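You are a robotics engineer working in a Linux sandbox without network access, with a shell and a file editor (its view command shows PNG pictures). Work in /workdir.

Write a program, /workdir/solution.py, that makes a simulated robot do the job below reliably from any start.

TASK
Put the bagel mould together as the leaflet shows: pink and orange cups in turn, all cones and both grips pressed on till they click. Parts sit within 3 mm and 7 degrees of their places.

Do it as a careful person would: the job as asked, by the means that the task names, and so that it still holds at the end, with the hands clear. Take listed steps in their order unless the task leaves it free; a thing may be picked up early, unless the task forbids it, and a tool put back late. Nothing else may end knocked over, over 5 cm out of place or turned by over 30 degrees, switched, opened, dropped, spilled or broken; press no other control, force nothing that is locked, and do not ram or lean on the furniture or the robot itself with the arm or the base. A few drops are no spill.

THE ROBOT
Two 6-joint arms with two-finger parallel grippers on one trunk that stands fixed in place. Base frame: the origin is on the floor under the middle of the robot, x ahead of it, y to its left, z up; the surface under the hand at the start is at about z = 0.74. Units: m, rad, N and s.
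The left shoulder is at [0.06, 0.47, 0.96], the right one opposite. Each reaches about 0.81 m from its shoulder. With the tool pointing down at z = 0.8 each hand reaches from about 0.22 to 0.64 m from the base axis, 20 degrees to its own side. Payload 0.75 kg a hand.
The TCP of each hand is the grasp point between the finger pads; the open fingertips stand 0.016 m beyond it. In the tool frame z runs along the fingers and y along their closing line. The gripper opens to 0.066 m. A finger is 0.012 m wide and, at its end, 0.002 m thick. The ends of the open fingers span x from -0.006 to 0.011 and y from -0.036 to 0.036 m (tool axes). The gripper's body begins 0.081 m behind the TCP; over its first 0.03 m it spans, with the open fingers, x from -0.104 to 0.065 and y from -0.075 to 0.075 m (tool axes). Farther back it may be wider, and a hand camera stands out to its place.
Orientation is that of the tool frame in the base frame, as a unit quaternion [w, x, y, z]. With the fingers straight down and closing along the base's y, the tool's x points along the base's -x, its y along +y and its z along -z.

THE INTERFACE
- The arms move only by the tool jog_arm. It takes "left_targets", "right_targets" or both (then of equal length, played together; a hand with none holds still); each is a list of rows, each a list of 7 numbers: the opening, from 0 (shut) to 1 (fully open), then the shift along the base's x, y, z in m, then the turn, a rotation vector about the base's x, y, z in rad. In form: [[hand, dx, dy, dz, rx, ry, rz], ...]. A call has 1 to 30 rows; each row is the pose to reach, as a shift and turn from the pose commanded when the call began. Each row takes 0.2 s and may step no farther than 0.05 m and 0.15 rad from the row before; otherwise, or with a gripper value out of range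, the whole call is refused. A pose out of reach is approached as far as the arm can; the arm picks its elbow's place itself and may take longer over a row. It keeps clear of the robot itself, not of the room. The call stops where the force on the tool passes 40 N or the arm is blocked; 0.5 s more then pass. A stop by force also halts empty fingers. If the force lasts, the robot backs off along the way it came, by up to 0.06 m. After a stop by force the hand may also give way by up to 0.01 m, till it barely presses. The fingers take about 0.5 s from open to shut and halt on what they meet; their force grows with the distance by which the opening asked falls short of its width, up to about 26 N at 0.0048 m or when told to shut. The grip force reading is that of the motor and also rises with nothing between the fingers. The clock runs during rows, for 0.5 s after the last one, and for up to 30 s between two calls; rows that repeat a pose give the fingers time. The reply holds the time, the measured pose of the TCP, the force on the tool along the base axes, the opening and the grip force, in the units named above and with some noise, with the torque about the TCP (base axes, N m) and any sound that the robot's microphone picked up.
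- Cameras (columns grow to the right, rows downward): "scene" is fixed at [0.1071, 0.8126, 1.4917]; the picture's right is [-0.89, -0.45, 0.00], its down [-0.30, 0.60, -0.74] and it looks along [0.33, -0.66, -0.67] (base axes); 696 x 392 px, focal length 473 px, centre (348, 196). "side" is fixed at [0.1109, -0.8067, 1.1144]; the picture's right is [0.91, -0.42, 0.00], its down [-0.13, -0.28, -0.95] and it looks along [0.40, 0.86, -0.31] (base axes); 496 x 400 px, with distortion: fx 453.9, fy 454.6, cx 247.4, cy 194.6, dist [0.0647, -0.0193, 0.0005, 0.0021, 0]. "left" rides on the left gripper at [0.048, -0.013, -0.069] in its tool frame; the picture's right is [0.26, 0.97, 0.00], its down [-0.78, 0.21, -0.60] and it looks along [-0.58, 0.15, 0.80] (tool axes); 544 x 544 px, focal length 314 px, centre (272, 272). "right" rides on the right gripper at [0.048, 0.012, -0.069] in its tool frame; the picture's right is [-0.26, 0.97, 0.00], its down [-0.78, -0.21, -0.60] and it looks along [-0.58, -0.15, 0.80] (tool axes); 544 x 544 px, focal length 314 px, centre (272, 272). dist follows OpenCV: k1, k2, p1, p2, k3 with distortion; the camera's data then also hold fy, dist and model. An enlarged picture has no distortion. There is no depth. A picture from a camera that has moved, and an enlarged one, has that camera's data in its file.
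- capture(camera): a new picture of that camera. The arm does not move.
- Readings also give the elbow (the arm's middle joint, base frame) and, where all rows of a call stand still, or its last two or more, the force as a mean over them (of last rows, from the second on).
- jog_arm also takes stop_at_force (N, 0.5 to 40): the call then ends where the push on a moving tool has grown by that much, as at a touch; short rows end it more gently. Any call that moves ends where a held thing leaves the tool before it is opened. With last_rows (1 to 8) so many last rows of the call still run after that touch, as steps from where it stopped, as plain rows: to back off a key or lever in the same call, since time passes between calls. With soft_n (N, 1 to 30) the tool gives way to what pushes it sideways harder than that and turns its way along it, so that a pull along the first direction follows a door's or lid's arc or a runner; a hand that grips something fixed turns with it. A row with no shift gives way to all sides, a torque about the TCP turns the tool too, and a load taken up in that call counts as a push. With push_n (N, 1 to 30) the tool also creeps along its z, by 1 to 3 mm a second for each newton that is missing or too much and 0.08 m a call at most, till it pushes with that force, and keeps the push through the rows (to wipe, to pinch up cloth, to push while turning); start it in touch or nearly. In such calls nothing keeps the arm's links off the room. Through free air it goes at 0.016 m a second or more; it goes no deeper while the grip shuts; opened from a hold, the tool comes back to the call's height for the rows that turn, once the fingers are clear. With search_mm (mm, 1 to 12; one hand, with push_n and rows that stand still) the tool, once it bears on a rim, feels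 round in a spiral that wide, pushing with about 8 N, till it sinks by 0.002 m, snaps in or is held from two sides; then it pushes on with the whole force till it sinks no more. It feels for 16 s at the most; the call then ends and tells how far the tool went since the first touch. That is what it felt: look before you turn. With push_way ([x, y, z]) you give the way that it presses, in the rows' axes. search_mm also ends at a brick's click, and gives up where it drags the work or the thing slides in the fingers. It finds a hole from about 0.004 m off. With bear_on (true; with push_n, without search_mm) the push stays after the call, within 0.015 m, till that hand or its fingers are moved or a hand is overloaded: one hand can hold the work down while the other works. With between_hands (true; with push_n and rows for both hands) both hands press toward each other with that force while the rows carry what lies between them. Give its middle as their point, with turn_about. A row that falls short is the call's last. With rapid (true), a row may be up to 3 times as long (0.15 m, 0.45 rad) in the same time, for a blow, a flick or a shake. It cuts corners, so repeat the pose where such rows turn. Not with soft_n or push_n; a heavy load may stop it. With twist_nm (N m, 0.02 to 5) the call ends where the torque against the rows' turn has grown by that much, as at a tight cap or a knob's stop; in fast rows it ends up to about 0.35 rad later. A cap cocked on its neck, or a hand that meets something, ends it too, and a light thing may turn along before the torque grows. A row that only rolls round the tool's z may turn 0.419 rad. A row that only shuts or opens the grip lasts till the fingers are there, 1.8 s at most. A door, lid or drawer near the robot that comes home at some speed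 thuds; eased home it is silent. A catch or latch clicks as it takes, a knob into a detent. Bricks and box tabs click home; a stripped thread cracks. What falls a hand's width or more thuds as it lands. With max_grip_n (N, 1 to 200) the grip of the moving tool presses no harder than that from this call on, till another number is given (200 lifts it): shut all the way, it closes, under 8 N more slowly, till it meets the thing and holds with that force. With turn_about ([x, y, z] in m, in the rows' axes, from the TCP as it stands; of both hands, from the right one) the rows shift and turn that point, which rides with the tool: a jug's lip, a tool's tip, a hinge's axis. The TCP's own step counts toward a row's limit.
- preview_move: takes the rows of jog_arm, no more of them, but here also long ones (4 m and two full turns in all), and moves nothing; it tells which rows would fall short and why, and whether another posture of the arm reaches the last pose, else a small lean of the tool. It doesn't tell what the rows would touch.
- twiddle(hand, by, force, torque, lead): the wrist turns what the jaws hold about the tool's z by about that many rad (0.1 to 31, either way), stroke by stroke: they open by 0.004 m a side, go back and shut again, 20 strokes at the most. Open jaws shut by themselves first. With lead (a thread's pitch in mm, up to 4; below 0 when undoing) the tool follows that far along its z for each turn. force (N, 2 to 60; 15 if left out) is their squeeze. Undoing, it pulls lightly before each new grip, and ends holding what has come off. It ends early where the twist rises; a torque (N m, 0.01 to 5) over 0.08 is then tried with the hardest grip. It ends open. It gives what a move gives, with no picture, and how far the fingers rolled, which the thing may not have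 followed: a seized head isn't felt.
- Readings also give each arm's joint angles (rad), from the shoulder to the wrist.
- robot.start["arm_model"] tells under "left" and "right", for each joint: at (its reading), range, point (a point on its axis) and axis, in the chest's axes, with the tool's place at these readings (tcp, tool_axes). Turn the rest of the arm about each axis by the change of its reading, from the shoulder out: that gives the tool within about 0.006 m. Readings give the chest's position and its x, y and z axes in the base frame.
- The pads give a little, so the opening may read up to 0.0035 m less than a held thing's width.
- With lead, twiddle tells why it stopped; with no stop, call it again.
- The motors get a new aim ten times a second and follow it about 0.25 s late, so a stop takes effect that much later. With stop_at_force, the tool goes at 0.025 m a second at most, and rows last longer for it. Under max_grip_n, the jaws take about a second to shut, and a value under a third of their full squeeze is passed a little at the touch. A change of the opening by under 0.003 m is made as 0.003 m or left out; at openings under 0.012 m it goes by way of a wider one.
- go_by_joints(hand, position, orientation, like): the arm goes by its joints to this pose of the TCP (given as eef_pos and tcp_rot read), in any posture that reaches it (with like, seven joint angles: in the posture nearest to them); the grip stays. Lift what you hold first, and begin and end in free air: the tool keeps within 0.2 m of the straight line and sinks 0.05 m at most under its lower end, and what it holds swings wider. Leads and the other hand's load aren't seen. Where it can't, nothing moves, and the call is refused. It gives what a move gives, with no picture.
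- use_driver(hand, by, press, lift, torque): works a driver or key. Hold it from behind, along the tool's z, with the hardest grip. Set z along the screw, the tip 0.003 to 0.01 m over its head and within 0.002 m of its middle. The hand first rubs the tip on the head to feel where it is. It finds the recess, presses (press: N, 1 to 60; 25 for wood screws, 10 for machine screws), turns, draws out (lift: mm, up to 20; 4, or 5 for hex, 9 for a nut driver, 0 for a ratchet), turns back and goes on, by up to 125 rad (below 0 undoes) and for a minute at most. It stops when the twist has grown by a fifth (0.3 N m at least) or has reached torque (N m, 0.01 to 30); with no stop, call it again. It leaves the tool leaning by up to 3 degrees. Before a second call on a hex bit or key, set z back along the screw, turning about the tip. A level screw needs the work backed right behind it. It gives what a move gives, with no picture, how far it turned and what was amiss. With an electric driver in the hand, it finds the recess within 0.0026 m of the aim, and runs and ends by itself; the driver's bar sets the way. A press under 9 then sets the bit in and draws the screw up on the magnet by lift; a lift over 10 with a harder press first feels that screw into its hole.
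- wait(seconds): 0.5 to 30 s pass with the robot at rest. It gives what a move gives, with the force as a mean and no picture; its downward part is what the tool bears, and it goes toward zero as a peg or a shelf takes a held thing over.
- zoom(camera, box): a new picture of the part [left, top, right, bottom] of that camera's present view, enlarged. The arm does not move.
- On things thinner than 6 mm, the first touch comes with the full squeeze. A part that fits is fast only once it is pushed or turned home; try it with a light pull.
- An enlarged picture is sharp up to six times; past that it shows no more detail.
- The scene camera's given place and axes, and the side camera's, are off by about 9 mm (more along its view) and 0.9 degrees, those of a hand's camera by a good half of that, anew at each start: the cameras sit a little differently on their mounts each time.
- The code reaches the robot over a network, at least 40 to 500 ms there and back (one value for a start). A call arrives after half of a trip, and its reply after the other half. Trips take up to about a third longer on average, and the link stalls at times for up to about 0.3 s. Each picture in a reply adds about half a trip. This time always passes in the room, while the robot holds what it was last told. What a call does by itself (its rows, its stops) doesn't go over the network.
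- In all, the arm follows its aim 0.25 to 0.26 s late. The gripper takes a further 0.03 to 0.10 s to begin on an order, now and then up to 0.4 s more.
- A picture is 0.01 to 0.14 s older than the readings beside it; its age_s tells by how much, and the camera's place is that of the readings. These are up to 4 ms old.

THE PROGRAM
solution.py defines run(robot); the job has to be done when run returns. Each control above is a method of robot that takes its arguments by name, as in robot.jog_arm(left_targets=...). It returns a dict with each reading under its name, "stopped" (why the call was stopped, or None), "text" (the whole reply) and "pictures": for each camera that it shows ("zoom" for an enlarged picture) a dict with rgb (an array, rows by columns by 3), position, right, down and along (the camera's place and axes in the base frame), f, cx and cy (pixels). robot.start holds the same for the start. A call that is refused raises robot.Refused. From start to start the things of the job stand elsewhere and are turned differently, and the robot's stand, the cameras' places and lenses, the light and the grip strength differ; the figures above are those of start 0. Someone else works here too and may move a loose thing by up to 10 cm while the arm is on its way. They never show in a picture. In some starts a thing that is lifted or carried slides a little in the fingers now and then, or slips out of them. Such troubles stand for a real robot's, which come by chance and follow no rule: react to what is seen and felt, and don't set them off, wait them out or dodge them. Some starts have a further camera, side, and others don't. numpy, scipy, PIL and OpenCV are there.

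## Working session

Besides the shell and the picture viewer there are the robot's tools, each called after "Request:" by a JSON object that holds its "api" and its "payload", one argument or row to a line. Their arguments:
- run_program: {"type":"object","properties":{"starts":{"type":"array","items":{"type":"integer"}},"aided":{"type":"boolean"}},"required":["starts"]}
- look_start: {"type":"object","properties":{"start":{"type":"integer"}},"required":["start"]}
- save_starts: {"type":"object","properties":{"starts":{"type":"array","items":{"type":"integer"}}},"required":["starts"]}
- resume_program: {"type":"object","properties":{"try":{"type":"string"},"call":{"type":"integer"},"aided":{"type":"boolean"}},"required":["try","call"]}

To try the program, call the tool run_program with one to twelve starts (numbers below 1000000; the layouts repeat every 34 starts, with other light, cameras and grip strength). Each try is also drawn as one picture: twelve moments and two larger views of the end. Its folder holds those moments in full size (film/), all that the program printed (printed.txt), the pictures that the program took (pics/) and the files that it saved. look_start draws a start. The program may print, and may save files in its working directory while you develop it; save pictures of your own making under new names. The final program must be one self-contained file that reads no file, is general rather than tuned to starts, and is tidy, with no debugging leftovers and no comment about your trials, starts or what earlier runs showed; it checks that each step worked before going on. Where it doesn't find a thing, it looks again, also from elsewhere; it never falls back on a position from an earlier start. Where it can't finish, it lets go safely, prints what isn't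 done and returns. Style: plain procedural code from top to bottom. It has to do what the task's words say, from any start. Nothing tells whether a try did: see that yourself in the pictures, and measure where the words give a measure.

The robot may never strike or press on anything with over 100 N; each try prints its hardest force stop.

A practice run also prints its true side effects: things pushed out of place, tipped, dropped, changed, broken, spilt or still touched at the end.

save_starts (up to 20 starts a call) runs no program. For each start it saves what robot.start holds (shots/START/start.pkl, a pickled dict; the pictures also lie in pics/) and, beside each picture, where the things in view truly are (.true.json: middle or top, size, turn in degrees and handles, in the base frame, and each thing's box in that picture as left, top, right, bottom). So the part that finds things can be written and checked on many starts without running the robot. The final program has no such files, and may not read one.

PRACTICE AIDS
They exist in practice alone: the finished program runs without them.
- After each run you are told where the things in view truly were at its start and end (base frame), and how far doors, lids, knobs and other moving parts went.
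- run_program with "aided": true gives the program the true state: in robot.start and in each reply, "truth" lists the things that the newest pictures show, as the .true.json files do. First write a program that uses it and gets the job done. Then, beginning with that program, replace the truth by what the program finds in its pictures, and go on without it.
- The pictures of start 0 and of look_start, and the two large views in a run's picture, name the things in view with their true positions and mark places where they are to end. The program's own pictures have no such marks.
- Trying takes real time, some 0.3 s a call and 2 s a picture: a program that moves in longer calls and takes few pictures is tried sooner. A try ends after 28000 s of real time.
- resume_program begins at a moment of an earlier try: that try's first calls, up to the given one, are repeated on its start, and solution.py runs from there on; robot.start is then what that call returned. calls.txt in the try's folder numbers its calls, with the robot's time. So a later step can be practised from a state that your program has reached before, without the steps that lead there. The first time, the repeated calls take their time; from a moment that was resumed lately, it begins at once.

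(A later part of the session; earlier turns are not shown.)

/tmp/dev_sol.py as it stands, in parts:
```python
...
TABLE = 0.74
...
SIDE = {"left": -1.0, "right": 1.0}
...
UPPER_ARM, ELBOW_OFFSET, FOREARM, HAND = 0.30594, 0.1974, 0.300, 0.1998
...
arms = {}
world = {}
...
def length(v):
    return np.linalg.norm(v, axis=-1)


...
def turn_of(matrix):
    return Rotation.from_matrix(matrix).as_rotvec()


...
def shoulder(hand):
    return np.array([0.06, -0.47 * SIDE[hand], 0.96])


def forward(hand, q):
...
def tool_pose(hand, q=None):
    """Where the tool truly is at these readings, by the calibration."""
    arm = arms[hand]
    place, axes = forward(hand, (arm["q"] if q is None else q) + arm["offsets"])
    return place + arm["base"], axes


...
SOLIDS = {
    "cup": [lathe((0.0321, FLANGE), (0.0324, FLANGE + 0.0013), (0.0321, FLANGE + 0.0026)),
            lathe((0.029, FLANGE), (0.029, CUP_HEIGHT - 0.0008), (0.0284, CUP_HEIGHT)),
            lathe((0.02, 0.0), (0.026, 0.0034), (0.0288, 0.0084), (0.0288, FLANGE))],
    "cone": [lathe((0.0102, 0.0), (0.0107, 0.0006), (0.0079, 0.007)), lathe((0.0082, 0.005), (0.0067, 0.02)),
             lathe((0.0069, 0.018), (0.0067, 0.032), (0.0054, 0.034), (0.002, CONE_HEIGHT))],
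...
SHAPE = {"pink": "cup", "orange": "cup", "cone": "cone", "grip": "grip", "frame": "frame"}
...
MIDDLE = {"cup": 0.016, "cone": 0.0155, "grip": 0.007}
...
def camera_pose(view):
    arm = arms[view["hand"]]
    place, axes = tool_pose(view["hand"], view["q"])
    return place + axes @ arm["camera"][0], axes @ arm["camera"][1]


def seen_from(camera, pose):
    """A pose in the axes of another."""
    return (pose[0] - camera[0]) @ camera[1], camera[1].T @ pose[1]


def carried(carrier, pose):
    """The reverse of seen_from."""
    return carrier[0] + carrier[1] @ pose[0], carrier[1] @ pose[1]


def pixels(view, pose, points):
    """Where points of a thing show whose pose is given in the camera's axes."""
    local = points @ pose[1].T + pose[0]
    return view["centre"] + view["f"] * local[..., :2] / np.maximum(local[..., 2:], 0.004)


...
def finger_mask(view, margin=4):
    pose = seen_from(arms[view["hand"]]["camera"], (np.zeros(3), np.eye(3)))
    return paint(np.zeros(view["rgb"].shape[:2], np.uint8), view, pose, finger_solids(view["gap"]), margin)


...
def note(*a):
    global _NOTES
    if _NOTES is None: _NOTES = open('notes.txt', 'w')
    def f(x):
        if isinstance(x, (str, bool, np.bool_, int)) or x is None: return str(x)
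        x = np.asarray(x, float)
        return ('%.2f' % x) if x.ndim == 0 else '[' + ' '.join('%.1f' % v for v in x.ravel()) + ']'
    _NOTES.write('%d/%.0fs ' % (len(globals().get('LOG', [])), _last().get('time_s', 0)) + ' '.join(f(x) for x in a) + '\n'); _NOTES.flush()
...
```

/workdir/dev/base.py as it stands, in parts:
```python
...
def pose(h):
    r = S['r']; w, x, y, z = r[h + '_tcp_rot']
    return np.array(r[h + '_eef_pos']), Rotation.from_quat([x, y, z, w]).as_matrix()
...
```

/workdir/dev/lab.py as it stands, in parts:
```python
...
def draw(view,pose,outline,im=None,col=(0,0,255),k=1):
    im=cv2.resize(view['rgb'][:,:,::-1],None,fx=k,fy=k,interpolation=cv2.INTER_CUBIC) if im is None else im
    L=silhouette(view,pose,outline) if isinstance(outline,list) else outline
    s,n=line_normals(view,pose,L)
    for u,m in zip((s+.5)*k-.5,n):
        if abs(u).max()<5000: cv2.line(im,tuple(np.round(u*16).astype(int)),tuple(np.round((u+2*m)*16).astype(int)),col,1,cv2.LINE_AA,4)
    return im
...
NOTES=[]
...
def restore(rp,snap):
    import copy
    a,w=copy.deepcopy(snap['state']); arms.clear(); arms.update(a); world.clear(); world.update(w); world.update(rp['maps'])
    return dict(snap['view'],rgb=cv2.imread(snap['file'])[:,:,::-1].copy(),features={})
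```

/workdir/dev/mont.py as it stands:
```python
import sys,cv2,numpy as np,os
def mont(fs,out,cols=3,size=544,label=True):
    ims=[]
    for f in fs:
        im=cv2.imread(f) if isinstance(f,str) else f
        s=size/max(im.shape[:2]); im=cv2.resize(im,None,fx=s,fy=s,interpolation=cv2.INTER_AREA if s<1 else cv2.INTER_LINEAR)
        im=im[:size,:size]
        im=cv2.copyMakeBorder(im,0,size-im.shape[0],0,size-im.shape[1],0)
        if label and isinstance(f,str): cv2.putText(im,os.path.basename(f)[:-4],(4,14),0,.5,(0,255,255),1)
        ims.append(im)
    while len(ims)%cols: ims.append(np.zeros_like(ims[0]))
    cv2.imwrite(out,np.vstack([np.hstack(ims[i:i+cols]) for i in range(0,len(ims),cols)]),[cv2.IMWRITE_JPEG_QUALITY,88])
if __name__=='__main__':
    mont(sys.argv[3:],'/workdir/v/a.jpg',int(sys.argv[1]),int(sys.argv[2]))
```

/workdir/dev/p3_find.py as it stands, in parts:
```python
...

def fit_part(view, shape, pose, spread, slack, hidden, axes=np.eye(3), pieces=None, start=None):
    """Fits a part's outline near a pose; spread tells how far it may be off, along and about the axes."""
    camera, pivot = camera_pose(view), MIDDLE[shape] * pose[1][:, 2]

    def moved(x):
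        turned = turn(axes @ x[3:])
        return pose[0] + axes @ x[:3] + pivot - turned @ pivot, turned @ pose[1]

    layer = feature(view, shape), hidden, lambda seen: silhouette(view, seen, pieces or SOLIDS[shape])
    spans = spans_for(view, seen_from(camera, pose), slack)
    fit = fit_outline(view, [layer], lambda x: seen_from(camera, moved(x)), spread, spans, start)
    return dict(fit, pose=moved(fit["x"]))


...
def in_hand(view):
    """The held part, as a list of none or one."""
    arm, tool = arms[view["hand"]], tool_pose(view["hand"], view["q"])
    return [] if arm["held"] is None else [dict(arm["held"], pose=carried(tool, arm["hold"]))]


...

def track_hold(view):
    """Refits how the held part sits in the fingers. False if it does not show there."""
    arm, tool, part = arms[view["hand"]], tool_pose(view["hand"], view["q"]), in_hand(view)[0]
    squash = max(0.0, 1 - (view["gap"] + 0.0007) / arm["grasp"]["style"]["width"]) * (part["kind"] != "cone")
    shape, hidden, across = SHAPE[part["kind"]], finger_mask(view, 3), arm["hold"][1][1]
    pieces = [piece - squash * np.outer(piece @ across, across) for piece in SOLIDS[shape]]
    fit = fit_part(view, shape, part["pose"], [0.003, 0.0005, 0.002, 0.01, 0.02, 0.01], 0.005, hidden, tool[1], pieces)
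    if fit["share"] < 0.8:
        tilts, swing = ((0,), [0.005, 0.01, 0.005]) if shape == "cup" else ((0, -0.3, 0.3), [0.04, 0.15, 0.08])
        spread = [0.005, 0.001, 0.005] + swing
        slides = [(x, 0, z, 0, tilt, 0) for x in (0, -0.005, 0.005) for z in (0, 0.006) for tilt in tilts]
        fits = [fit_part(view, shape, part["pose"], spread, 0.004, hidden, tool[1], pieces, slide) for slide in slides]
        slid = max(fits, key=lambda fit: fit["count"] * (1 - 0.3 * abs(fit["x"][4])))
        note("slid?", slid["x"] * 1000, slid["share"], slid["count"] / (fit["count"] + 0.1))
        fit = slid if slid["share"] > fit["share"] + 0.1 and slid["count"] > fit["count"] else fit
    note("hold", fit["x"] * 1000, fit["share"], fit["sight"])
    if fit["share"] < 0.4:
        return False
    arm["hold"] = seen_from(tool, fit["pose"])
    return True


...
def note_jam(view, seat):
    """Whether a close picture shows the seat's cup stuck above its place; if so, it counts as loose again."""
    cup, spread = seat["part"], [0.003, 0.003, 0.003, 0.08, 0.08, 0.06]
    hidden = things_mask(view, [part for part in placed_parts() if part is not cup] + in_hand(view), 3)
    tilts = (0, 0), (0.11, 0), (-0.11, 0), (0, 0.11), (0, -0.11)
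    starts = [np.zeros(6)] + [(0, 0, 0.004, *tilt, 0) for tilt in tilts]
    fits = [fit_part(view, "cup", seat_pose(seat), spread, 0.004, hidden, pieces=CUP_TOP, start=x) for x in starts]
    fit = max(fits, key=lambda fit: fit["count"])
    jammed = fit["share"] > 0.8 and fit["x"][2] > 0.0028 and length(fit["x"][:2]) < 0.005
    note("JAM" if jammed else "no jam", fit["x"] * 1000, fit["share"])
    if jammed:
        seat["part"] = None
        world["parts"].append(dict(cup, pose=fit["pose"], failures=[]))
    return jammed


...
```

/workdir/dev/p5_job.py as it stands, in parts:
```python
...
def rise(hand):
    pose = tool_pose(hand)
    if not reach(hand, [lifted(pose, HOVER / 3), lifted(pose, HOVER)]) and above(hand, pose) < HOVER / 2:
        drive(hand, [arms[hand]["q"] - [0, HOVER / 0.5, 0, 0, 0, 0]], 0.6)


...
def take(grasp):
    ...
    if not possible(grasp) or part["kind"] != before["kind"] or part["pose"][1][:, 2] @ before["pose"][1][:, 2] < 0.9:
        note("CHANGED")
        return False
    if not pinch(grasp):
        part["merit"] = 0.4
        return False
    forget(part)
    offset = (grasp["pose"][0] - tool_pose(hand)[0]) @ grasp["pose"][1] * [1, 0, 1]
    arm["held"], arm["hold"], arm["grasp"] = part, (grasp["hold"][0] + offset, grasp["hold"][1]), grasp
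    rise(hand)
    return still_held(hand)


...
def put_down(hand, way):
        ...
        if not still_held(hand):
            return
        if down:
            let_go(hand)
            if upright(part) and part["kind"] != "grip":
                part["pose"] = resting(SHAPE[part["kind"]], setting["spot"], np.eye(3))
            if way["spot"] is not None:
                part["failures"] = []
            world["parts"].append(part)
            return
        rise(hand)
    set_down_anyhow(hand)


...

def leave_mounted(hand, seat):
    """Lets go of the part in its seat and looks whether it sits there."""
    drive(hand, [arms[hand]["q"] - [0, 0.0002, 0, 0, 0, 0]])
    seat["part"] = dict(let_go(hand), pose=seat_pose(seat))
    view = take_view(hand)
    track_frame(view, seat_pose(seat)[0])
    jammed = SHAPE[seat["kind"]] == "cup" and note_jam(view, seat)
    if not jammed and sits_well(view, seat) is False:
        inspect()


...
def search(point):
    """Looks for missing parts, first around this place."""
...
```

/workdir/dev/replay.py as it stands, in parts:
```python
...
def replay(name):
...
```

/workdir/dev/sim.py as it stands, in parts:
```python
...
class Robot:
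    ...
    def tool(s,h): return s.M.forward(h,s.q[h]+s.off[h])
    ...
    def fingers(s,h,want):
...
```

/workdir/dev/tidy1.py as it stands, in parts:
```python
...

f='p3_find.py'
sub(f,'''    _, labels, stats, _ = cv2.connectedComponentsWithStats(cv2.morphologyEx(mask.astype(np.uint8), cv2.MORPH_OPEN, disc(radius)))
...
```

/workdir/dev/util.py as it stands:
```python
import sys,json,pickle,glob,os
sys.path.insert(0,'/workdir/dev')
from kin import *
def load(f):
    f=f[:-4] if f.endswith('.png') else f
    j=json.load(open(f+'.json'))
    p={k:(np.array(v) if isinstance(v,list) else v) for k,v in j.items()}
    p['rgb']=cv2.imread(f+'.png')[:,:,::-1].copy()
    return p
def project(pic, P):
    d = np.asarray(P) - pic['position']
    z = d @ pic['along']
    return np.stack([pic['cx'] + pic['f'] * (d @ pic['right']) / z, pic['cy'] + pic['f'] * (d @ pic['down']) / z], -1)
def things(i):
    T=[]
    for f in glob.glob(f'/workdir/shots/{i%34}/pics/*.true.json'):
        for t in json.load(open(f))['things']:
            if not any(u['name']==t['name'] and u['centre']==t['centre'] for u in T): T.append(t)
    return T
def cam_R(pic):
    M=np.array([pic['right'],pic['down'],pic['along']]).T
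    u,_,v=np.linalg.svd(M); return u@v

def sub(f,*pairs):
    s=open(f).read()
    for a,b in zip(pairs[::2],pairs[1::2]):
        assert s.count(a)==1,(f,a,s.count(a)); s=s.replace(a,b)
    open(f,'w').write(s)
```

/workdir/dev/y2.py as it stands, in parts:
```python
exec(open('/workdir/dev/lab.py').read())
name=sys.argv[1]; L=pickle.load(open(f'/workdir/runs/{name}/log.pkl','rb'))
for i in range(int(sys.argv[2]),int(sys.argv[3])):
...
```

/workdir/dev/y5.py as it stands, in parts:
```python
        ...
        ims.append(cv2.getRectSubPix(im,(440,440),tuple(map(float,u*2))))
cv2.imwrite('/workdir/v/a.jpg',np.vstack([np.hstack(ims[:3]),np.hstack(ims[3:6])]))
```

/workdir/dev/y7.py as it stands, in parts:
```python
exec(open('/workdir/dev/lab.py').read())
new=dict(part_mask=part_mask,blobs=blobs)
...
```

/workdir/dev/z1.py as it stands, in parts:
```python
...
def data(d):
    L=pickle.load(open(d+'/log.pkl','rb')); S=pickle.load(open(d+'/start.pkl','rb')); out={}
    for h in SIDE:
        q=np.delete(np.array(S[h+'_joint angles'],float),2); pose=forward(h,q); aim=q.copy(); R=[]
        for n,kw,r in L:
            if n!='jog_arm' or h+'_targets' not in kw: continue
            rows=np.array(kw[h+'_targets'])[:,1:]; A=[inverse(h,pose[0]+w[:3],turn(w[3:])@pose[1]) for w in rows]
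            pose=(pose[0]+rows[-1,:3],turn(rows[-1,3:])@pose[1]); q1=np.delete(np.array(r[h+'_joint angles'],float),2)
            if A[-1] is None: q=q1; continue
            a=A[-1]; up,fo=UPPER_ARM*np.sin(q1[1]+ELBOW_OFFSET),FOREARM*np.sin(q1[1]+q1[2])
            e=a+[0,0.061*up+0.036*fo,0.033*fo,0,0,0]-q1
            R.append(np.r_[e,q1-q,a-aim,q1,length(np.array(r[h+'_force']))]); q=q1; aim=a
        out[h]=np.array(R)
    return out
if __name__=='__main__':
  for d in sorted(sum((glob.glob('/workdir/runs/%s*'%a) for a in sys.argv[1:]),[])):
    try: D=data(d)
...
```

```bash
cd /workdir/dev; cat > z2.py <<'E'
from z1 import *
X={j:[] for j in range(6)}
for d in sorted(sum((glob.glob('/workdir/runs/%s*'%a) for a in ('012','014','016','019','020')),[])):
    if '81' in d: continue
    D=data(d)
    for h in SIDE:
        R=D[h]
        for a,b in zip(R,R[1:]):
            if abs(b[6:12]).max()>.12 or max(a[-1],b[-1])>9: continue
            q=b[18:24]; up,fo=UPPER_ARM*np.sin(q[1]+ELBOW_OFFSET),FOREARM*np.sin(q[1]+q[2]); P=forward(h,q)[0]
            for j in range(6):
                if a[6+j]*b[6+j]<0 and min(abs(a[6+j]),abs(b[6+j]))>.0015:
                    X[j].append(((b[j]-a[j])*np.sign(b[6+j])/2*1000,0.061*up+0.036*fo,fo,np.sign(b[6+j]),length((P-shoulder(h))[:2]),P[2],hash(d+h)%1000))
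pickle.dump(X,open('/tmp/z2.pkl','wb'))
for j in range(6):
    A=np.array(X[j]); print('joint',j,len(A),np.percentile(A[:,0],[10,25,50,75,90]))
    k=1 if j!=2 else 2; edges=np.percentile(A[:,k],np.linspace(0,100,7))
    for s in (1,-1):
        print('   ',s,' | '.join('%.4f: %4.1f±%.1f'%(np.median(B[:,k]),np.median(B[:,0]),np.subtract(*np.percentile(B[:,0],[75,25]))/1.35) for lo,hi in zip(edges,edges[1:]) for B in [A[(A[:,k]>=lo)&(A[:,k]<=hi)&(A[:,3]==s)]] if len(B)>3))
E
python3 z2.py
```

```text
joint 0 1280 [-0.2  0.7  1.5  2.2  2.9]
    1 0.0185:  1.4±1.1 | 0.0224:  1.6±1.4 | 0.0247:  1.4±1.1 | 0.0259:  1.7±1.1 | 0.0266:  1.4±1.0 | 0.0273:  1.4±1.0
    -1 0.0189:  1.4±1.1 | 0.0225:  1.5±1.1 | 0.0246:  1.7±1.0 | 0.0259:  1.4±1.3 | 0.0266:  1.5±1.2 | 0.0273:  1.0±1.2
joint 1 1013 [-0.2  1.8  9.9 21.  23.7]
    1 0.0189: 12.7±12.9 | 0.0223: 11.6±14.6 | 0.0239:  1.9±14.0 | 0.0254:  3.2±12.7 | 0.0264:  3.3±8.5 | 0.0273:  9.7±8.5
    -1 0.0192: 16.0±8.0 | 0.0222: 20.3±3.0 | 0.0241: 21.7±3.3 | 0.0254: 21.9±3.0 | 0.0265: 20.5±5.7 | 0.0273: 18.7±9.3
joint 2 1792 [-2.4 -0.8  2.   4.4  6.3]
    1 0.2185:  3.9±2.6 | 0.2482:  3.6±3.3 | 0.2668:  2.2±3.4 | 0.2735:  1.4±3.6 | 0.2789:  1.1±4.1 | 0.2831:  1.5±4.1
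    -1 0.2075:  4.3±2.3 | 0.2474:  2.9±3.3 | 0.2668:  1.6±3.3 | 0.2740:  0.1±2.3 | 0.2791: -0.6±2.2 | 0.2837: -0.6±2.8
joint 3 2391 [-3.2 -1.8 -0.5  1.3  3.1]
    1 0.0205: -1.0±2.3 | 0.0242: -0.3±1.8 | 0.0259:  0.1±2.0 | 0.0267:  0.2±2.7 | 0.0271: -0.3±2.6 | 0.0277: -0.8±3.0
    -1 0.0201: -1.0±2.4 | 0.0244: -0.3±2.3 | 0.0259: -0.2±1.9 | 0.0267: -0.4±2.0 | 0.0271: -0.6±1.9 | 0.0276: -1.0±2.5
joint 4 2606 [-3.  -1.5  0.3  2.3  4. ]
    1 0.0216: -0.2±1.8 | 0.0249:  0.3±2.6 | 0.0260:  0.0±2.3 | 0.0266:  0.5±2.4 | 0.0270: -0.3±2.6 | 0.0276:  0.0±2.9
    -1 0.0218:  0.9±2.6 | 0.0249:  0.9±2.8 | 0.0260:  0.7±3.3 | 0.0267:  0.7±3.7 | 0.0270: -0.2±3.3 | 0.0275:  0.1±3.4
joint 5 2700 [-3.5 -1.8 -0.1  2.3  4.4]
    1 0.0197: -0.6±3.2 | 0.0235: -0.6±3.0 | 0.0256:  0.1±2.7 | 0.0266:  0.3±2.9 | 0.0270: -0.3±2.6 | 0.0276: -1.0±2.7
    -1 0.0199: -0.5±2.8 | 0.0235:  0.3±3.3 | 0.0256:  1.0±2.8 | 0.0266:  0.8±3.0 | 0.0270:  0.2±3.4 | 0.0276: -0.3±3.4
```

```bash
cd /workdir/dev; cat > z3.py <<'E'
import glob,re,collections,numpy as np,sys
T=collections.defaultdict(lambda:[0,0]); rows=[]
for f in sorted(sum((glob.glob('/workdir/runs/%s*/notes.txt'%a) for a in sys.argv[1:]),[])):
    L=open(f).read().split('\n'); k=0; cur=None; seq=[]
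    for l in L+['0/0s PLAN']:
        w=l.split()
        if len(w)<2: continue
        if w[1] in('AIM','PLAN') and cur: seq.append(cur); cur=None
        if w[1]=='PLAN': k=0; lean=re.search(r'\([\d.]+, (-?[\d.]+)',l); lean=lean and float(lean.group(1))
        if w[1]=='AIM': cur=dict(f=f.split('/')[-2],call=w[0],kind='cup' if w[2] in('pink','orange') else w[2],k=k,h=float(w[6])-float(w[9]),ok=False,ins=[],settle=None,lean=lean,hand=w[3],seat=np.array([float(w[7]),float(w[8])])); k+=1
        if cur and w[1]=='sits' or cur and w[1] in('JAM',): cur['ok']=True
        if cur and w[1] in('in','settle'):
            v=np.array([float(x) for x in re.findall(r'-?\d+\.\d+',' '.join(w[2:]))])
            if w[1]=='in': cur['ins'].append(v)
            else: cur['settle']=v
    rows+=seq
import pickle; pickle.dump(rows,open('/tmp/z3.pkl','wb'))
for r in rows:
    key=(r['kind'],'first' if r['k']==0 else 'retry','low' if r['h']<(11.5 if r['kind']!='cup' else 8) else 'high','settled' if r['ins'] else 'unsettled'); T[key][0]+=r['ok']; T[key][1]+=1
for k in sorted(T): print(k,T[k])
T.clear()
for r in rows:
    if r['kind']=='cone' and r['k']==0: key=(r['lean'],); T[key][0]+=r['ok']; T[key][1]+=1
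for k in sorted(T): print(k,T[k])
T.clear()
for r in rows:
    if r['kind']!='cup' and r['k']==0: key=(r['kind'],int(np.hypot(*(r['seat']-[60,470 if r['hand']=='left' else -470]))//40*40),); T[key][0]+=r['ok']; T[key][1]+=1
for k in sorted(T): print(k,T[k])
E
python3 z3.py 014 016 019 020
```

```text
('cone', 'first', 'high', 'settled') [111, 142]
('cone', 'first', 'high', 'unsettled') [0, 15]
('cone', 'retry', 'high', 'settled') [23, 38]
('cone', 'retry', 'high', 'unsettled') [0, 3]
('cone', 'retry', 'low', 'settled') [21, 46]
('cone', 'retry', 'low', 'unsettled') [0, 7]
('cup', 'first', 'high', 'settled') [146, 149]
('cup', 'first', 'high', 'unsettled') [0, 8]
('cup', 'retry', 'high', 'settled') [9, 9]
('cup', 'retry', 'low', 'settled') [2, 2]
('grip', 'first', 'high', 'settled') [38, 50]
('grip', 'first', 'high', 'unsettled') [0, 2]
('grip', 'first', 'low', 'settled') [0, 1]
('grip', 'retry', 'high', 'settled') [2, 8]
('grip', 'retry', 'high', 'unsettled') [0, 1]
('grip', 'retry', 'low', 'settled') [11, 21]
(0.25,) [64, 78]
(0.45,) [31, 47]
(0.62,) [16, 32]
('cone', 440) [2, 2]
('cone', 480) [9, 9]
('cone', 520) [15, 18]
('cone', 560) [23, 29]
('cone', 600) [35, 49]
('cone', 640) [20, 34]
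('cone', 680) [7, 16]
('grip', 440) [1, 1]
('grip', 480) [6, 8]
('grip', 520) [5, 8]
('grip', 560) [13, 18]
('grip', 600) [10, 15]
('grip', 640) [3, 3]
```

```bash
cd /workdir/dev; cat > z4.py <<'E'
exec(open('/workdir/dev/lab.py').read())
rp=replay('020_start112'); ims=[]; first=None
for i,sn in enumerate(rp['snaps']):
    if sn['call'] not in (305,313,328,346,365,377,397,415): continue
    v=restore(rp,sn); arm=arms[v['hand']]; first=first or arm['hold']; track_hold(v); cam=camera_pose(v); tool=tool_pose(v['hand'],v['q'])
    im=draw(v,seen_from(cam,carried(tool,first)),SOLIDS['cone'],k=3,col=(255,0,0)); im=draw(v,seen_from(cam,in_hand(v)[0]['pose']),SOLIDS['cone'],im,(0,0,255),k=3)
    u=pixels(v,seen_from(cam,carried(tool,first)),np.array([0,0,.018])); ims.append(cv2.getRectSubPix(im,(380,380),tuple(map(float,u*3))))
    print(sn['call'],np.round(arm['hold'][0]*1000,1),np.round(turn_of(arm['hold'][1]@first[1].T)*1000),v['gap'])
cv2.imwrite('/workdir/v/a.jpg',np.vstack([np.hstack(ims[:4]),np.hstack(ims[4:8])]))
E
python3 z4.py
```

```text
The mould is complete.
305 [-13.6  -0.   35.2] [-2.  1. -2.] 0.0126
313 [-13.5  -0.1  33.9] [ -4. -17.  -3.] 0.0126
328 [-13.4  -0.3  31.3] [ -6. -53.  -4.] 0.0126
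346 [-13.2  -0.4  30.3] [ -7. -70.  -5.] 0.0122
365 [-14.7  -0.2  27.9] [ -10. -160.  -15.] 0.0126
377 [-14.4  -0.4  25.4] [ -11. -185.  -15.] 0.0126
397 [-13.8  -0.8  21. ] [ -10. -226.  -15.] 0.0126
415 [-13.2  -0.7   9.7] [ -13. -461.  -29.] 0.0129
```

View /workdir/v/a.jpg

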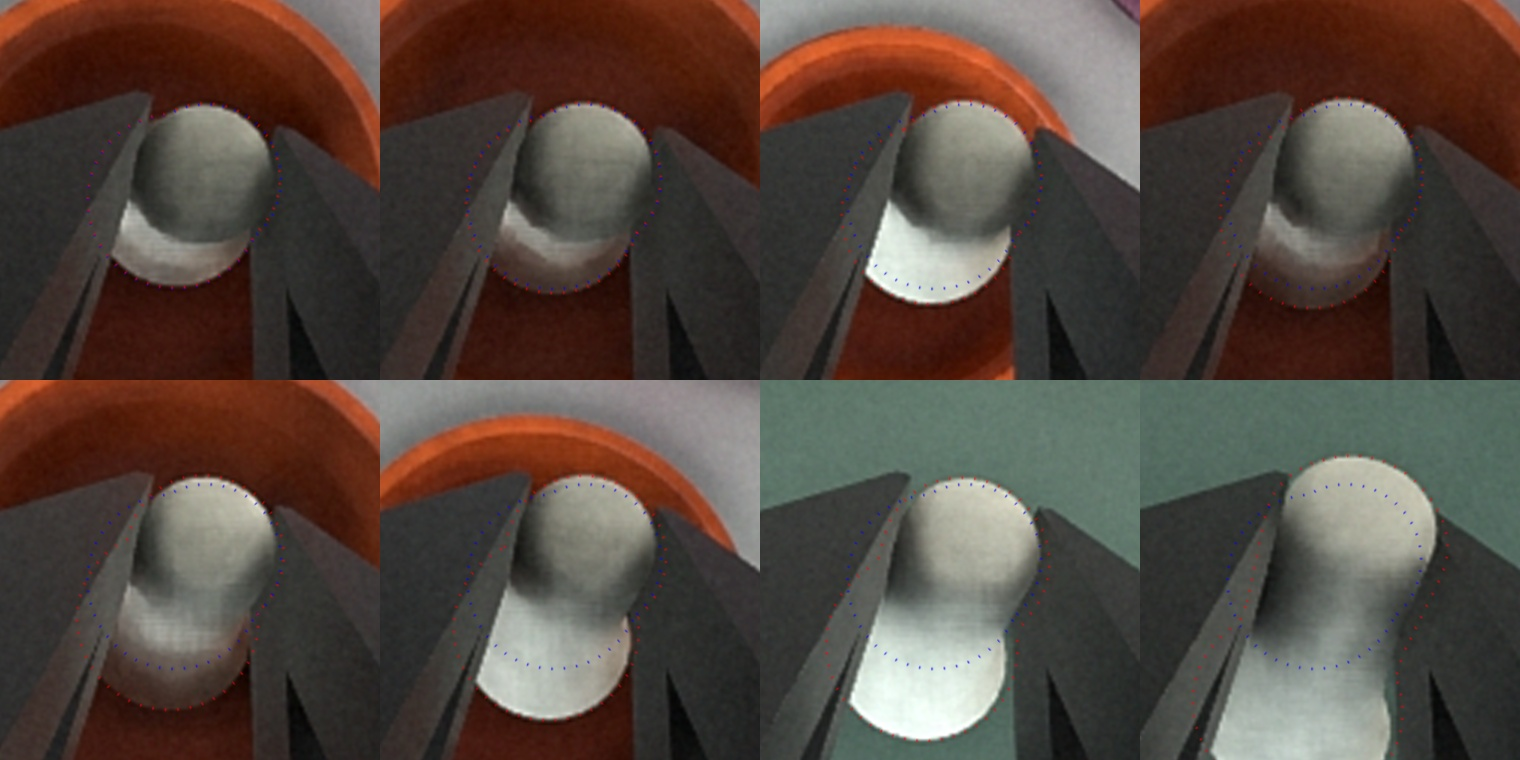

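```bash
cd /workdir/dev; cp p3_find.py bak/p3_fix1.py; cp p5_job.py bak/p5_fix1.py; python3 - <<'E'
from util import sub
sub('p3_find.py',
'''def fit_part(view, shape, pose, spread, slack, hidden, axes=np.eye(3), pieces=None, start=None):
    """Fits a part's outline near a pose; spread tells how far it may be off, along and about the axes."""
    camera, pivot = camera_pose(view), MIDDLE[shape] * pose[1][:, 2]
''','''def fit_part(view, shape, pose, spread, slack, hidden, axes=np.eye(3), pieces=None, along=None, start=None):
    """Fits a part's outline near a pose; spread tells how far a point on its axis may be off and turned."""
    camera, pivot = camera_pose(view), (along or MIDDLE[shape]) * pose[1][:, 2]
''',
'''    squash = max(0.0, 1 - (view["gap"] + 0.0007) / arm["grasp"]["style"]["width"]) * (part["kind"] != "cone")
    shape, hidden, across = SHAPE[part["kind"]], finger_mask(view, 3), arm["hold"][1][1]
    pieces = [piece - squash * np.outer(piece @ across, across) for piece in SOLIDS[shape]]
    fit = fit_part(view, shape, part["pose"], [0.003, 0.0005, 0.002, 0.01, 0.02, 0.01], 0.005, hidden, tool[1], pieces)
''','''    shape, style, across = SHAPE[part["kind"]], arm["grasp"]["style"], arm["hold"][1][1]
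    squash = 0.0 if shape == "cone" else max(0.0, 1 - (view["gap"] + 0.0007) / style["width"])
    pieces = [piece - squash * np.outer(piece @ across, across) for piece in SOLIDS[shape]]

    def fit_from(start, spread, slack):
        hidden = finger_mask(view, 3)
        return fit_part(view, shape, part["pose"], spread, slack, hidden, tool[1], pieces, style["along"], start)

    # A cone that has touched something swings about the pinch rather than slides.
    swung = shape == "cone" and arm["touched"]
    fit = fit_from(None, [0.0008, 0.0005, 0.0008, 0.01, 0.1, 0.01] if swung else [0.003, 0.0005, 0.002, 0.01, 0.02, 0.01], 0.005)
''',
'''        fits = [fit_part(view, shape, part["pose"], spread, 0.004, hidden, tool[1], pieces, slide) for slide in slides]
''','''        fits = [fit_from(slide, spread, 0.004) for slide in slides]
''')
E
cat > z5.py <<'E'
exec(open('/workdir/dev/lab.py').read())
name=sys.argv[1]; rp=replay(name); L=pickle.load(open(f'/workdir/runs/{name}/log.pkl','rb')); hold=None
for sn in rp['snaps']:
    if not int(sys.argv[2])<=sn['call']<=int(sys.argv[3]): continue
    v=restore(rp,sn); h=v['hand']; arm=arms[h]
    if arm['held'] is None: continue
    arm['touched']=False; track_hold(v); old=arm['hold']
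    restore(rp,sn); arm=arms[h]; arm['touched']=hold is not None
    if hold is not None: arm['hold']=hold
    else: first=old
    NOTES.clear(); track_hold(v); hold=arm['hold']
    # deepest point reached before the next picture
    low=[]
    for n,kw,r in L[sn['call']:]:
        if n!='jog_arm': break
        q=np.delete(np.array(r[h+'_joint angles']),2); t=tool_pose(h,q)
        low.append([min((p@carried(t,H)[1][2]).min() for p in SOLIDS['cone'])+carried(t,H)[0][2]-TABLE for H in (old,hold)]+[r[h+'_force'][2]/1000])
    print(sn['call'],sn['by'][1][:5],'old',np.round(old[0]*1000,1),round(turn_of(old[1]@first[1].T)[1]*1000),'new',np.round(hold[0]*1000,1),round(turn_of(hold[1]@first[1].T)[1]*1000),'share %.2f'%NOTES[-1][2],len(NOTES),'lowest',np.round(min(low)*np.array(1000),1) if low else '')
E
python3 z5.py 020_start112 300 416
```

```text
303 mount old [-13.6  -0.   35. ] 0 new [-13.6  -0.   35. ] 0 share 0.90 1 lowest [20.2 20.2  2. ]
305 mount old [-13.6  -0.   35.2] 1 new [-13.5  -0.   35.1] 3 share 0.93 1 lowest [11.7 11.9 -1. ]
313 mount old [-13.5  -0.1  33.9] -18 new [-14.2  -0.1  34.6] -30 share 0.96 1 lowest [14.  13.  -2.5]
319 mount old [-13.6  -0.2  33.4] -26 new [-14.4  -0.1  34.5] -38 share 0.99 1 lowest [13.1 11.7  1.9]
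328 mount old [-13.4  -0.4  31.2] -53 new [-15.4  -0.2  33.6] -89 share 0.99 1 lowest [26.4 23.3  1.3]
330 mount old [-13.3  -0.5  31.2] -57 new [-15.3  -0.2  33.7] -85 share 0.99 1 lowest [11.5  8.1  6.8]
338 mount old [-13.1  -0.4  30.4] -67 new [-15.7  -0.1  33.3] -107 share 0.93 1 lowest [12.8  8.5 -1.5]
346 mount old [-13.2  -0.4  30.3] -70 new [-15.7  -0.1  33.4] -106 share 0.93 1 lowest [12.6  8.2  3.3]
355 mount old [-13.3  -0.5  29.6] -79 new [-16.1  -0.   33.1] -120 share 0.99 1 lowest [23.2 18.6  2.5]
357 mount old [-13.2  -0.5  29.8] -78 new [-15.9  -0.   33.2] -116 share 0.99 1 lowest [12.8  8.3 10.5]
365 mount old [-14.7  -0.2  28. ] -161 new [-17.6   0.1  31.4] -207 share 0.96 1 lowest [12.8  7.8 -2. ]
371 mount old [-14.8  -0.2  27.8] -162 new [-17.7   0.2  31.3] -210 share 0.98 1 lowest [19.9 15.4 12.4]
377 carry old [-14.4  -0.4  25.4] -185 new [-18.7   0.2  30.1] -266 share 0.99 1 lowest [44.6 37.4  0.1]
379 put_d old [-14.6  -0.5  25.4] -187 new [-18.7   0.2  30.2] -258 share 0.99 1 lowest [ 7.7  0.6 21.5]
385 put_d old [-14.2  -0.4  23.1] -207 new [-19.7   0.4  29. ] -310 share 0.95 1 lowest [ 7.8 -1.3 24. ]
391 put_d old [-13.8  -0.7  20.9] -226 new [-20.5   0.2  28. ] -357 share 0.94 1 lowest [ 9.3 -1.7 12.3]
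397 put_d old [-13.8  -0.8  21. ] -226 new [-20.4   0.1  28.1] -351 share 0.95 1 lowest [ 8.9 -2.  13.8]
403 put_d old [-13.1  -0.9  18.3] -250 new [-21.2   0.1  26.5] -420 share 0.95 1 lowest [10.8 -2.4 23.8]
409 put_d old [-12.1  -1.1  14.7] -277 new [-22.2   0.3  24.4] -506 share 0.93 1 lowest [ 8.3 -7.9 26.2]
415 put_d old [-13.   -0.7   9.5] -456 new [-20.7   0.2  15.7] -692 share 0.94 2 lowest [48.  38.5  1.6]
```

```bash
cd /workdir/runs; awk -F/ '$1>=806 && $1<=916' 020_start112/notes.txt | grep -v -E "no jam|settle" | cut -c1-130 | head -110
```

```text
806/1115s frame [1.4 0.7 -1.0 2.5 2.8 5.2] 0.74 77.44
806/1115s sits cone 0.21 1.42
806/1115s PLAN grip right [606.5 -330.7] (0.02, 0.45, 0.0) 1.33 mount [592.0 -203.3]
809/1125s seen [-3.6 1.3 -1.8] 0.89
814/1131s down [1.2 -0.5 -2.1 -3.8 -2.9 0.6] [2.6 0.0 0.5]
816/1133s gap 18.50
821/1145s hold [-1.9 0.3 -0.4 0.8 -0.7 0.8] 0.96 0.71
821/1145s frame [0.4 -0.8 -0.8 -0.7 3.2 -4.4] 0.80 47.08
823/1147s hold [0.0 0.0 -0.0 0.5 0.8 0.8] 0.96 0.71
823/1147s frame [0.4 -0.4 -0.2 -0.5 0.5 2.7] 0.84 32.68
823/1147s AIM grip right 594.74 -204.12 770.34 592.78 -204.59 755.81 2.35 -0.23 -4.42 0.20 1.77
826/1150s in [-0.5 -0.2 -9.3 0.7 -2.2 1.4] [-4.0 -1.6 2.5] False
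827/1152s in [-1.3 -0.6 -9.8 0.2 -0.4 0.5] [-6.4 -3.6 5.7] False
829/1153s hold [-0.0 0.0 0.0 1.0 1.6 0.9] 0.92 0.71
829/1153s frame [0.4 -0.3 0.1 -0.6 0.8 7.2] 0.85 33.99
829/1153s AIM grip right 595.85 -205.77 765.22 593.14 -204.94 756.08 -0.97 -8.00 -10.18 0.21 1.78
831/1155s in [1.6 -0.8 -8.6 -3.4 4.9 0.6] [-4.5 -3.1 6.0] False
832/1156s in [1.7 -0.5 -8.0 -0.9 1.9 1.7] [-5.0 -2.8 9.3] False
834/1157s hold [-0.0 0.0 -0.0 0.5 0.9 0.4] 0.94 0.71
834/1157s frame [-0.2 0.0 0.1 -0.2 0.2 -2.6] 0.87 27.03
834/1157s AIM grip right 593.30 -205.15 765.70 592.99 -204.92 756.14 -0.65 2.43 -0.54 0.21 1.78
838/1162s in [-1.2 -1.2 -8.3 1.5 -1.3 -0.1] [-2.6 -1.7 7.1] False
839/1163s in [-2.2 -1.4 -8.4 2.0 -0.4 2.1] [-7.4 -3.0 10.8] False
842/1166s hold [0.0 -0.0 -0.0 0.8 0.8 0.5] 0.97 0.71
842/1166s frame [-0.5 0.6 -0.6 -0.7 3.0 -6.6] 0.79 45.22
844/1168s hold [0.0 -0.0 0.1 0.5 0.5 0.7] 0.96 0.71
844/1168s frame [0.8 -0.2 0.1 -0.7 1.5 7.3] 0.79 39.57
844/1168s AIM grip right 596.52 -203.53 772.73 593.30 -204.51 756.06 5.46 -15.19 -9.55 0.21 1.78
849/1174s in [-1.0 -0.4 -8.6 0.7 6.4 -2.5] [-1.7 -0.3 3.3] False
850/1175s in [-1.3 -0.6 -8.7 -0.9 7.9 -2.0] [-5.4 -3.2 7.4] False
852/1176s hold [0.0 0.0 -0.0 0.9 0.8 0.7] 0.95 0.71
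852/1176s frame [0.1 -0.3 -0.2 -0.7 1.0 3.7] 0.86 32.59
852/1176s AIM grip right 596.37 -206.29 765.16 593.37 -204.84 755.76 4.33 -1.05 -9.90 0.22 1.78
857/1182s in [-0.6 -0.4 -9.6 4.1 0.3 -0.2] [-1.5 -0.1 2.2] False
858/1182s in [-1.0 -0.5 -9.6 4.5 3.6 -3.9] [-3.0 -2.3 5.6] False
860/1184s hold [-0.0 0.0 0.0 0.7 0.2 0.6] 0.95 0.71
860/1184s frame [0.1 -0.0 -0.0 -0.7 0.9 0.1] 0.88 30.04
860/1184s AIM grip right 595.53 -206.16 765.36 593.42 -204.86 755.99 -4.83 0.45 -0.99 0.22 1.78
863/1188s in [0.0 -0.3 -8.7 -0.7 3.5 -9.4] [1.2 0.2 7.4] False
864/1189s in [-0.6 0.0 -9.0 1.2 7.2 -10.5] [0.9 0.2 10.3] False
867/1191s hold [-0.0 0.0 -0.0 0.6 -0.1 0.2] 0.96 0.71
867/1191s frame [-0.9 0.4 -0.5 -0.5 3.1 -10.6] 0.79 46.05
869/1193s hold [0.0 -0.0 0.0 0.5 0.4 0.7] 0.95 0.71
869/1193s frame [0.4 -0.1 -0.1 -0.4 0.8 5.0] 0.77 32.23
869/1193s AIM grip right 595.37 -204.16 770.71 592.90 -204.58 755.87 7.17 -8.13 -5.48 0.21 1.78
871/1196s in [0.2 -1.1 -8.8 -1.9 3.3 -0.6] [-0.3 -0.5 5.7] False
872/1196s in [-0.1 -1.3 -9.2 -2.4 4.1 -0.6] [-2.8 -2.5 6.0] False
874/1198s hold [-0.0 0.0 -0.0 0.4 0.3 0.3] 0.94 0.71
874/1198s frame [0.1 -0.0 0.0 -0.2 -0.0 -0.8] 0.84 25.26
874/1198s AIM grip right 594.23 -205.39 765.63 592.97 -204.59 756.02 0.72 6.85 -5.02 0.21 1.77
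877/1201s in [0.9 1.2 -8.9 4.5 -7.8 5.5] [-0.8 -0.4 5.2] False
878/1203s in [0.1 0.9 -9.3 3.1 -3.7 5.7] [-2.0 -1.3 8.2] False
880/1204s hold [0.0 -0.0 0.0 0.4 0.2 0.5] 0.94 0.71
880/1204s frame [0.1 -0.3 -0.0 -0.3 0.3 1.1] 0.90 26.89
880/1204s AIM grip right 594.58 -206.45 765.31 593.05 -204.87 755.96 -2.81 1.00 0.13 0.21 1.78
885/1210s in [-1.8 -0.7 -8.9 3.2 1.3 -1.9] [-5.8 -2.2 4.8] False
886/1210s in [-2.6 -0.8 -9.1 4.8 0.1 -0.6] [-7.7 -3.8 6.9] False
888/1212s hold [-0.0 0.0 -0.0 0.9 0.5 0.1] 0.96 0.71
890/1215s hold [-0.1 -0.0 0.0 0.1 -0.6 2.1] 0.94 0.71
892/1218s put True True [0.9 0.3 0.6 2.9 -2.5 -2.3] [-2.0 -0.6 1.7]
895/1221s PLAN grip right [539.0 -300.4] (0.02, -0.3, 0.0) 1.37 mount [593.0 -204.9]
897/1224s seen [0.7 -1.4 -0.3] 0.87
900/1228s down [-1.4 -0.3 -1.1 -0.7 5.3 -1.1] [0.5 -0.3 1.6]
902/1230s gap 18.50
906/1237s hold [-1.8 0.4 -0.5 1.4 -7.4 -1.3] 0.94 0.69
906/1237s frame [0.3 2.8 -1.5 -0.3 0.0 -13.9] 0.85 37.49
908/1239s hold [-0.0 0.0 -0.1 1.2 -1.3 -1.1] 0.94 0.69
908/1239s frame [-0.3 0.2 -1.2 -0.6 0.1 -0.3] 0.66 24.41
908/1239s AIM grip right 595.16 -200.54 770.93 593.04 -201.78 754.80 3.37 -11.68 -0.55 -2.95 1.76
909/1240s in [0.4 -0.3 -5.2 3.6 -1.5 -2.2] [-0.8 0.1 1.3] False
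910/1241s on [-0.5 -1.3 -4.4 -1.7 3.6 -2.2] [-1.7 -0.5 7.2] False
911/1242s press [-2.7 -1.0 13.7] False
912/1244s press [-2.5 -0.4 14.1] True
```

```bash
cd /workdir/dev; python3 - <<'E'
from util import sub
sub('p3_find.py',
'''def track_hold(view):
    """Refits how the held part sits in the fingers. False if it does not show there."""
''','''def track_hold(view):
    """Refits how the held part sits in the fingers. False if it does not show there.

    A cone that has touched something has more likely swung about the pinch than slid.
    """
''',
'''    def fit_from(start, spread, slack):
        hidden = finger_mask(view, 3)
        return fit_part(view, shape, part["pose"], spread, slack, hidden, tool[1], pieces, style["along"], start)

    # A cone that has touched something swings about the pinch rather than slides.
    swung = shape == "cone" and arm["touched"]
    fit = fit_from(None, [0.0008, 0.0005, 0.0008, 0.01, 0.1, 0.01] if swung else [0.003, 0.0005, 0.002, 0.01, 0.02, 0.01], 0.005)
''','''    hidden, swung = finger_mask(view, 3), shape == "cone" and arm["touched"]

    def fit_from(start, spread, slack):
        return fit_part(view, shape, part["pose"], spread, slack, hidden, tool[1], pieces, style["along"], start)

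    spread = [0.0008, 0.0005, 0.0008, 0.01, 0.1, 0.01] if swung else [0.003, 0.0005, 0.002, 0.01, 0.02, 0.01]
    fit = fit_from(None, spread, 0.005)
''',
'''    pieces = [piece - squash * np.outer(piece @ across, across) for piece in SOLIDS[shape]]

    hidden,''','''    pieces = [piece - squash * np.outer(piece @ across, across) for piece in SOLIDS[shape]]
    hidden,''')
sub('p5_job.py',
'''    arm["held"], arm["hold"], arm["grasp"] = part, (grasp["hold"][0] + offset, grasp["hold"][1]), grasp
''','''    arm.update(held=part, hold=(grasp["hold"][0] + offset, grasp["hold"][1]), grasp=grasp, touched=False)
''',
'''            world["parts"].append(part)
            return
        rise(hand)
''','''            world["parts"].append(part)
            return
        arm["touched"] = arm["touched"] or clear
        rise(hand)
''',
'''                leave_mounted(hand, seat)
                return
''','''                leave_mounted(hand, seat)
                return
            arm["touched"] = True
''')
sub('p3_find.py','length(fit["x"][:2]) < 0.005\n    note("JAM"','length(fit["x"][:2]) < 0.006\n    note("JAM"')
E
sed -n '/^def track_hold/,/^def track_cup/p' p3_find.py; grep -n "fit_part(" p3_find.py | cut -c1-170
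```

```text
def track_hold(view):
    """Refits how the held part sits in the fingers. False if it does not show there.

    A cone that has touched something has more likely swung about the pinch than slid.
    """
    arm, tool, part = arms[view["hand"]], tool_pose(view["hand"], view["q"]), in_hand(view)[0]
    shape, style, across = SHAPE[part["kind"]], arm["grasp"]["style"], arm["hold"][1][1]
    squash = 0.0 if shape == "cone" else max(0.0, 1 - (view["gap"] + 0.0007) / style["width"])
    pieces = [piece - squash * np.outer(piece @ across, across) for piece in SOLIDS[shape]]
    hidden, swung = finger_mask(view, 3), shape == "cone" and arm["touched"]

    def fit_from(start, spread, slack):
        return fit_part(view, shape, part["pose"], spread, slack, hidden, tool[1], pieces, style["along"], start)

    spread = [0.0008, 0.0005, 0.0008, 0.01, 0.1, 0.01] if swung else [0.003, 0.0005, 0.002, 0.01, 0.02, 0.01]
    fit = fit_from(None, spread, 0.005)
    if fit["share"] < 0.8:
        tilts, swing = ((0,), [0.005, 0.01, 0.005]) if shape == "cup" else ((0, -0.3, 0.3), [0.04, 0.15, 0.08])
        spread = [0.005, 0.001, 0.005] + swing
        slides = [(x, 0, z, 0, tilt, 0) for x in (0, -0.005, 0.005) for z in (0, 0.006) for tilt in tilts]
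        fits = [fit_from(slide, spread, 0.004) for slide in slides]
        slid = max(fits, key=lambda fit: fit["count"] * (1 - 0.3 * abs(fit["x"][4])))
        note("slid?", slid["x"] * 1000, slid["share"], slid["count"] / (fit["count"] + 0.1))
        fit = slid if slid["share"] > fit["share"] + 0.1 and slid["count"] > fit["count"] else fit
    note("hold", fit["x"] * 1000, fit["share"], fit["sight"])
    if fit["share"] < 0.4:
        return False
    arm["hold"] = seen_from(tool, fit["pose"])
    return True


def track_cup(view, seat):
71:def fit_part(view, shape, pose, spread, slack, hidden, axes=np.eye(3), pieces=None, along=None, start=None):
95:    fits = [fit_part(view, shape, pose, [0.006, 0.006, 0.005, 0.15, 0.15, 0.2], 0.008, hidden) for pose in poses]
107:        fits = [fit_part(view, shape, resting(shape, spot, axes), [0.006, 0.006, 0.002, 1e-4, 1e-4, 0.3], 0.005, hidden)
212:        return fit_part(view, shape, part["pose"], spread, slack, hidden, tool[1], pieces, style["along"], start)
236:    fit = fit_part(view, "cup", seat_pose(seat["cup"]), spread, 0.005, hidden, pieces=CUP_TOP)
251:    fits = [fit_part(view, "cup", seat_pose(seat), spread, 0.004, hidden, pieces=CUP_TOP, start=x) for x in starts]
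278:    fit = fit_part(view, shape, pose, [0.003, 0.003, 0.002, 0.06, 0.06, 0.06], 0.004, hidden, pieces=pieces)
```

```bash
cd /workdir/dev; ./build.sh 4000 p1_arm.py p2_see.py p3_find.py p4_plan.py p5_job.py notes.py; python3 -c "import ast;ast.parse(open('/workdir/solution.py').read())"; head -30 sim.py | cut -c1-160; (time timeout 500 python3 sim.py 3 2>&1 | tail -5)
```

```text
# a kinematic stand-in with flat rendering, to run the program's logic offline
import sys,os,pickle,time,importlib.util,numpy as np,cv2
sys.path.insert(0,'/workdir/dev')
from util import things
from scipy.spatial.transform import Rotation
def module():
    spec=importlib.util.spec_from_file_location('sol',os.environ.get('SOL','/workdir/solution.py')); m=importlib.util.module_from_spec(spec); spec.loader.exec_m
KIND={'pink ring cup':'pink','orange ring cup':'orange','centre cone':'cone','end grip':'grip'}
COL={'pink':(200,120,175),'orange':(200,75,30),'cone':(235,230,220),'grip':(45,150,135)}
BAND=np.array([3,21,8,3.4,4,3.5])*1e-3
def sag(q):
    u,f=.306*np.sin(q[1]+.1974),.3*np.sin(q[1]+q[2]); return np.array([0,.063*u+.038*f,.031*f,0,0.001,0])
def layout(M,i):
    T=things(i); parts=[]; f=[t for t in T if t['name']=='mould frame'][0]
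    frame=(np.r_[f['centre'][:2],.756],M.about_z(np.radians(f['yaw'])))
    for t in T:
        k=KIND.get(t['name'])
        if k and not any(p['kind']==k and M.length(M.middle(p)[:2]-t['centre'][:2])<.008 for p in parts):
            R=M.about_z(np.radians(t['yaw'])+(np.pi/2 if k=='grip' else 0))@(M.LYING if k=='cone' else np.eye(3))
            parts.append(dict(kind=k,pose=M.resting(M.SHAPE[k],np.array(t['centre']),R),merit=1.,view=0))
    lf=[t for t in T if t['name']=='leaflet']; lf=lf[0] if lf else dict(centre=[max([.79,f['centre'][0]+.23]+[M.middle(p)[0]+.143 for p in parts if abs(M.middle
    return frame,parts,(np.r_[lf['centre'][:2],.74],M.about_z(np.radians(lf['yaw'])+np.pi/2))
class Robot:
    class Refused(Exception): pass
    def __init__(s,i,M,slips=0):
        s.M=M; s.rng=np.random.default_rng(i); s.slips=slips
        s.start=pickle.load(open(f'/workdir/shots/{i%34}/start.pkl','rb')); s.r=dict(s.start); s.frame,s.parts,s.leaf=layout(M,i)
        s.q={h:np.delete(s.start[h+'_joint angles'],2) for h in M.SIDE}; s.P={h:M.forward(h,s.q[h]-sag(s.q[h])) for h in M.SIDE}
        s.off={h:s.rng.normal(size=6)*[.01,.005,.005,.03,.03,.03] for h in M.SIDE}; s.gap={h:.066 for h in M.SIDE}; s.held={h:None for h in M.SIDE}; s.n=0; s.t=
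    def tool(s,h): return s.M.forward(h,s.q[h]+s.off[h])
The mould is complete.
real 68 in calls 7 calls 585 cpu 74
3 calls 585 sim 987 in 14 fast 8 of 14
real	1m8.257s
user	1m12.932s
sys	0m0.729s
```

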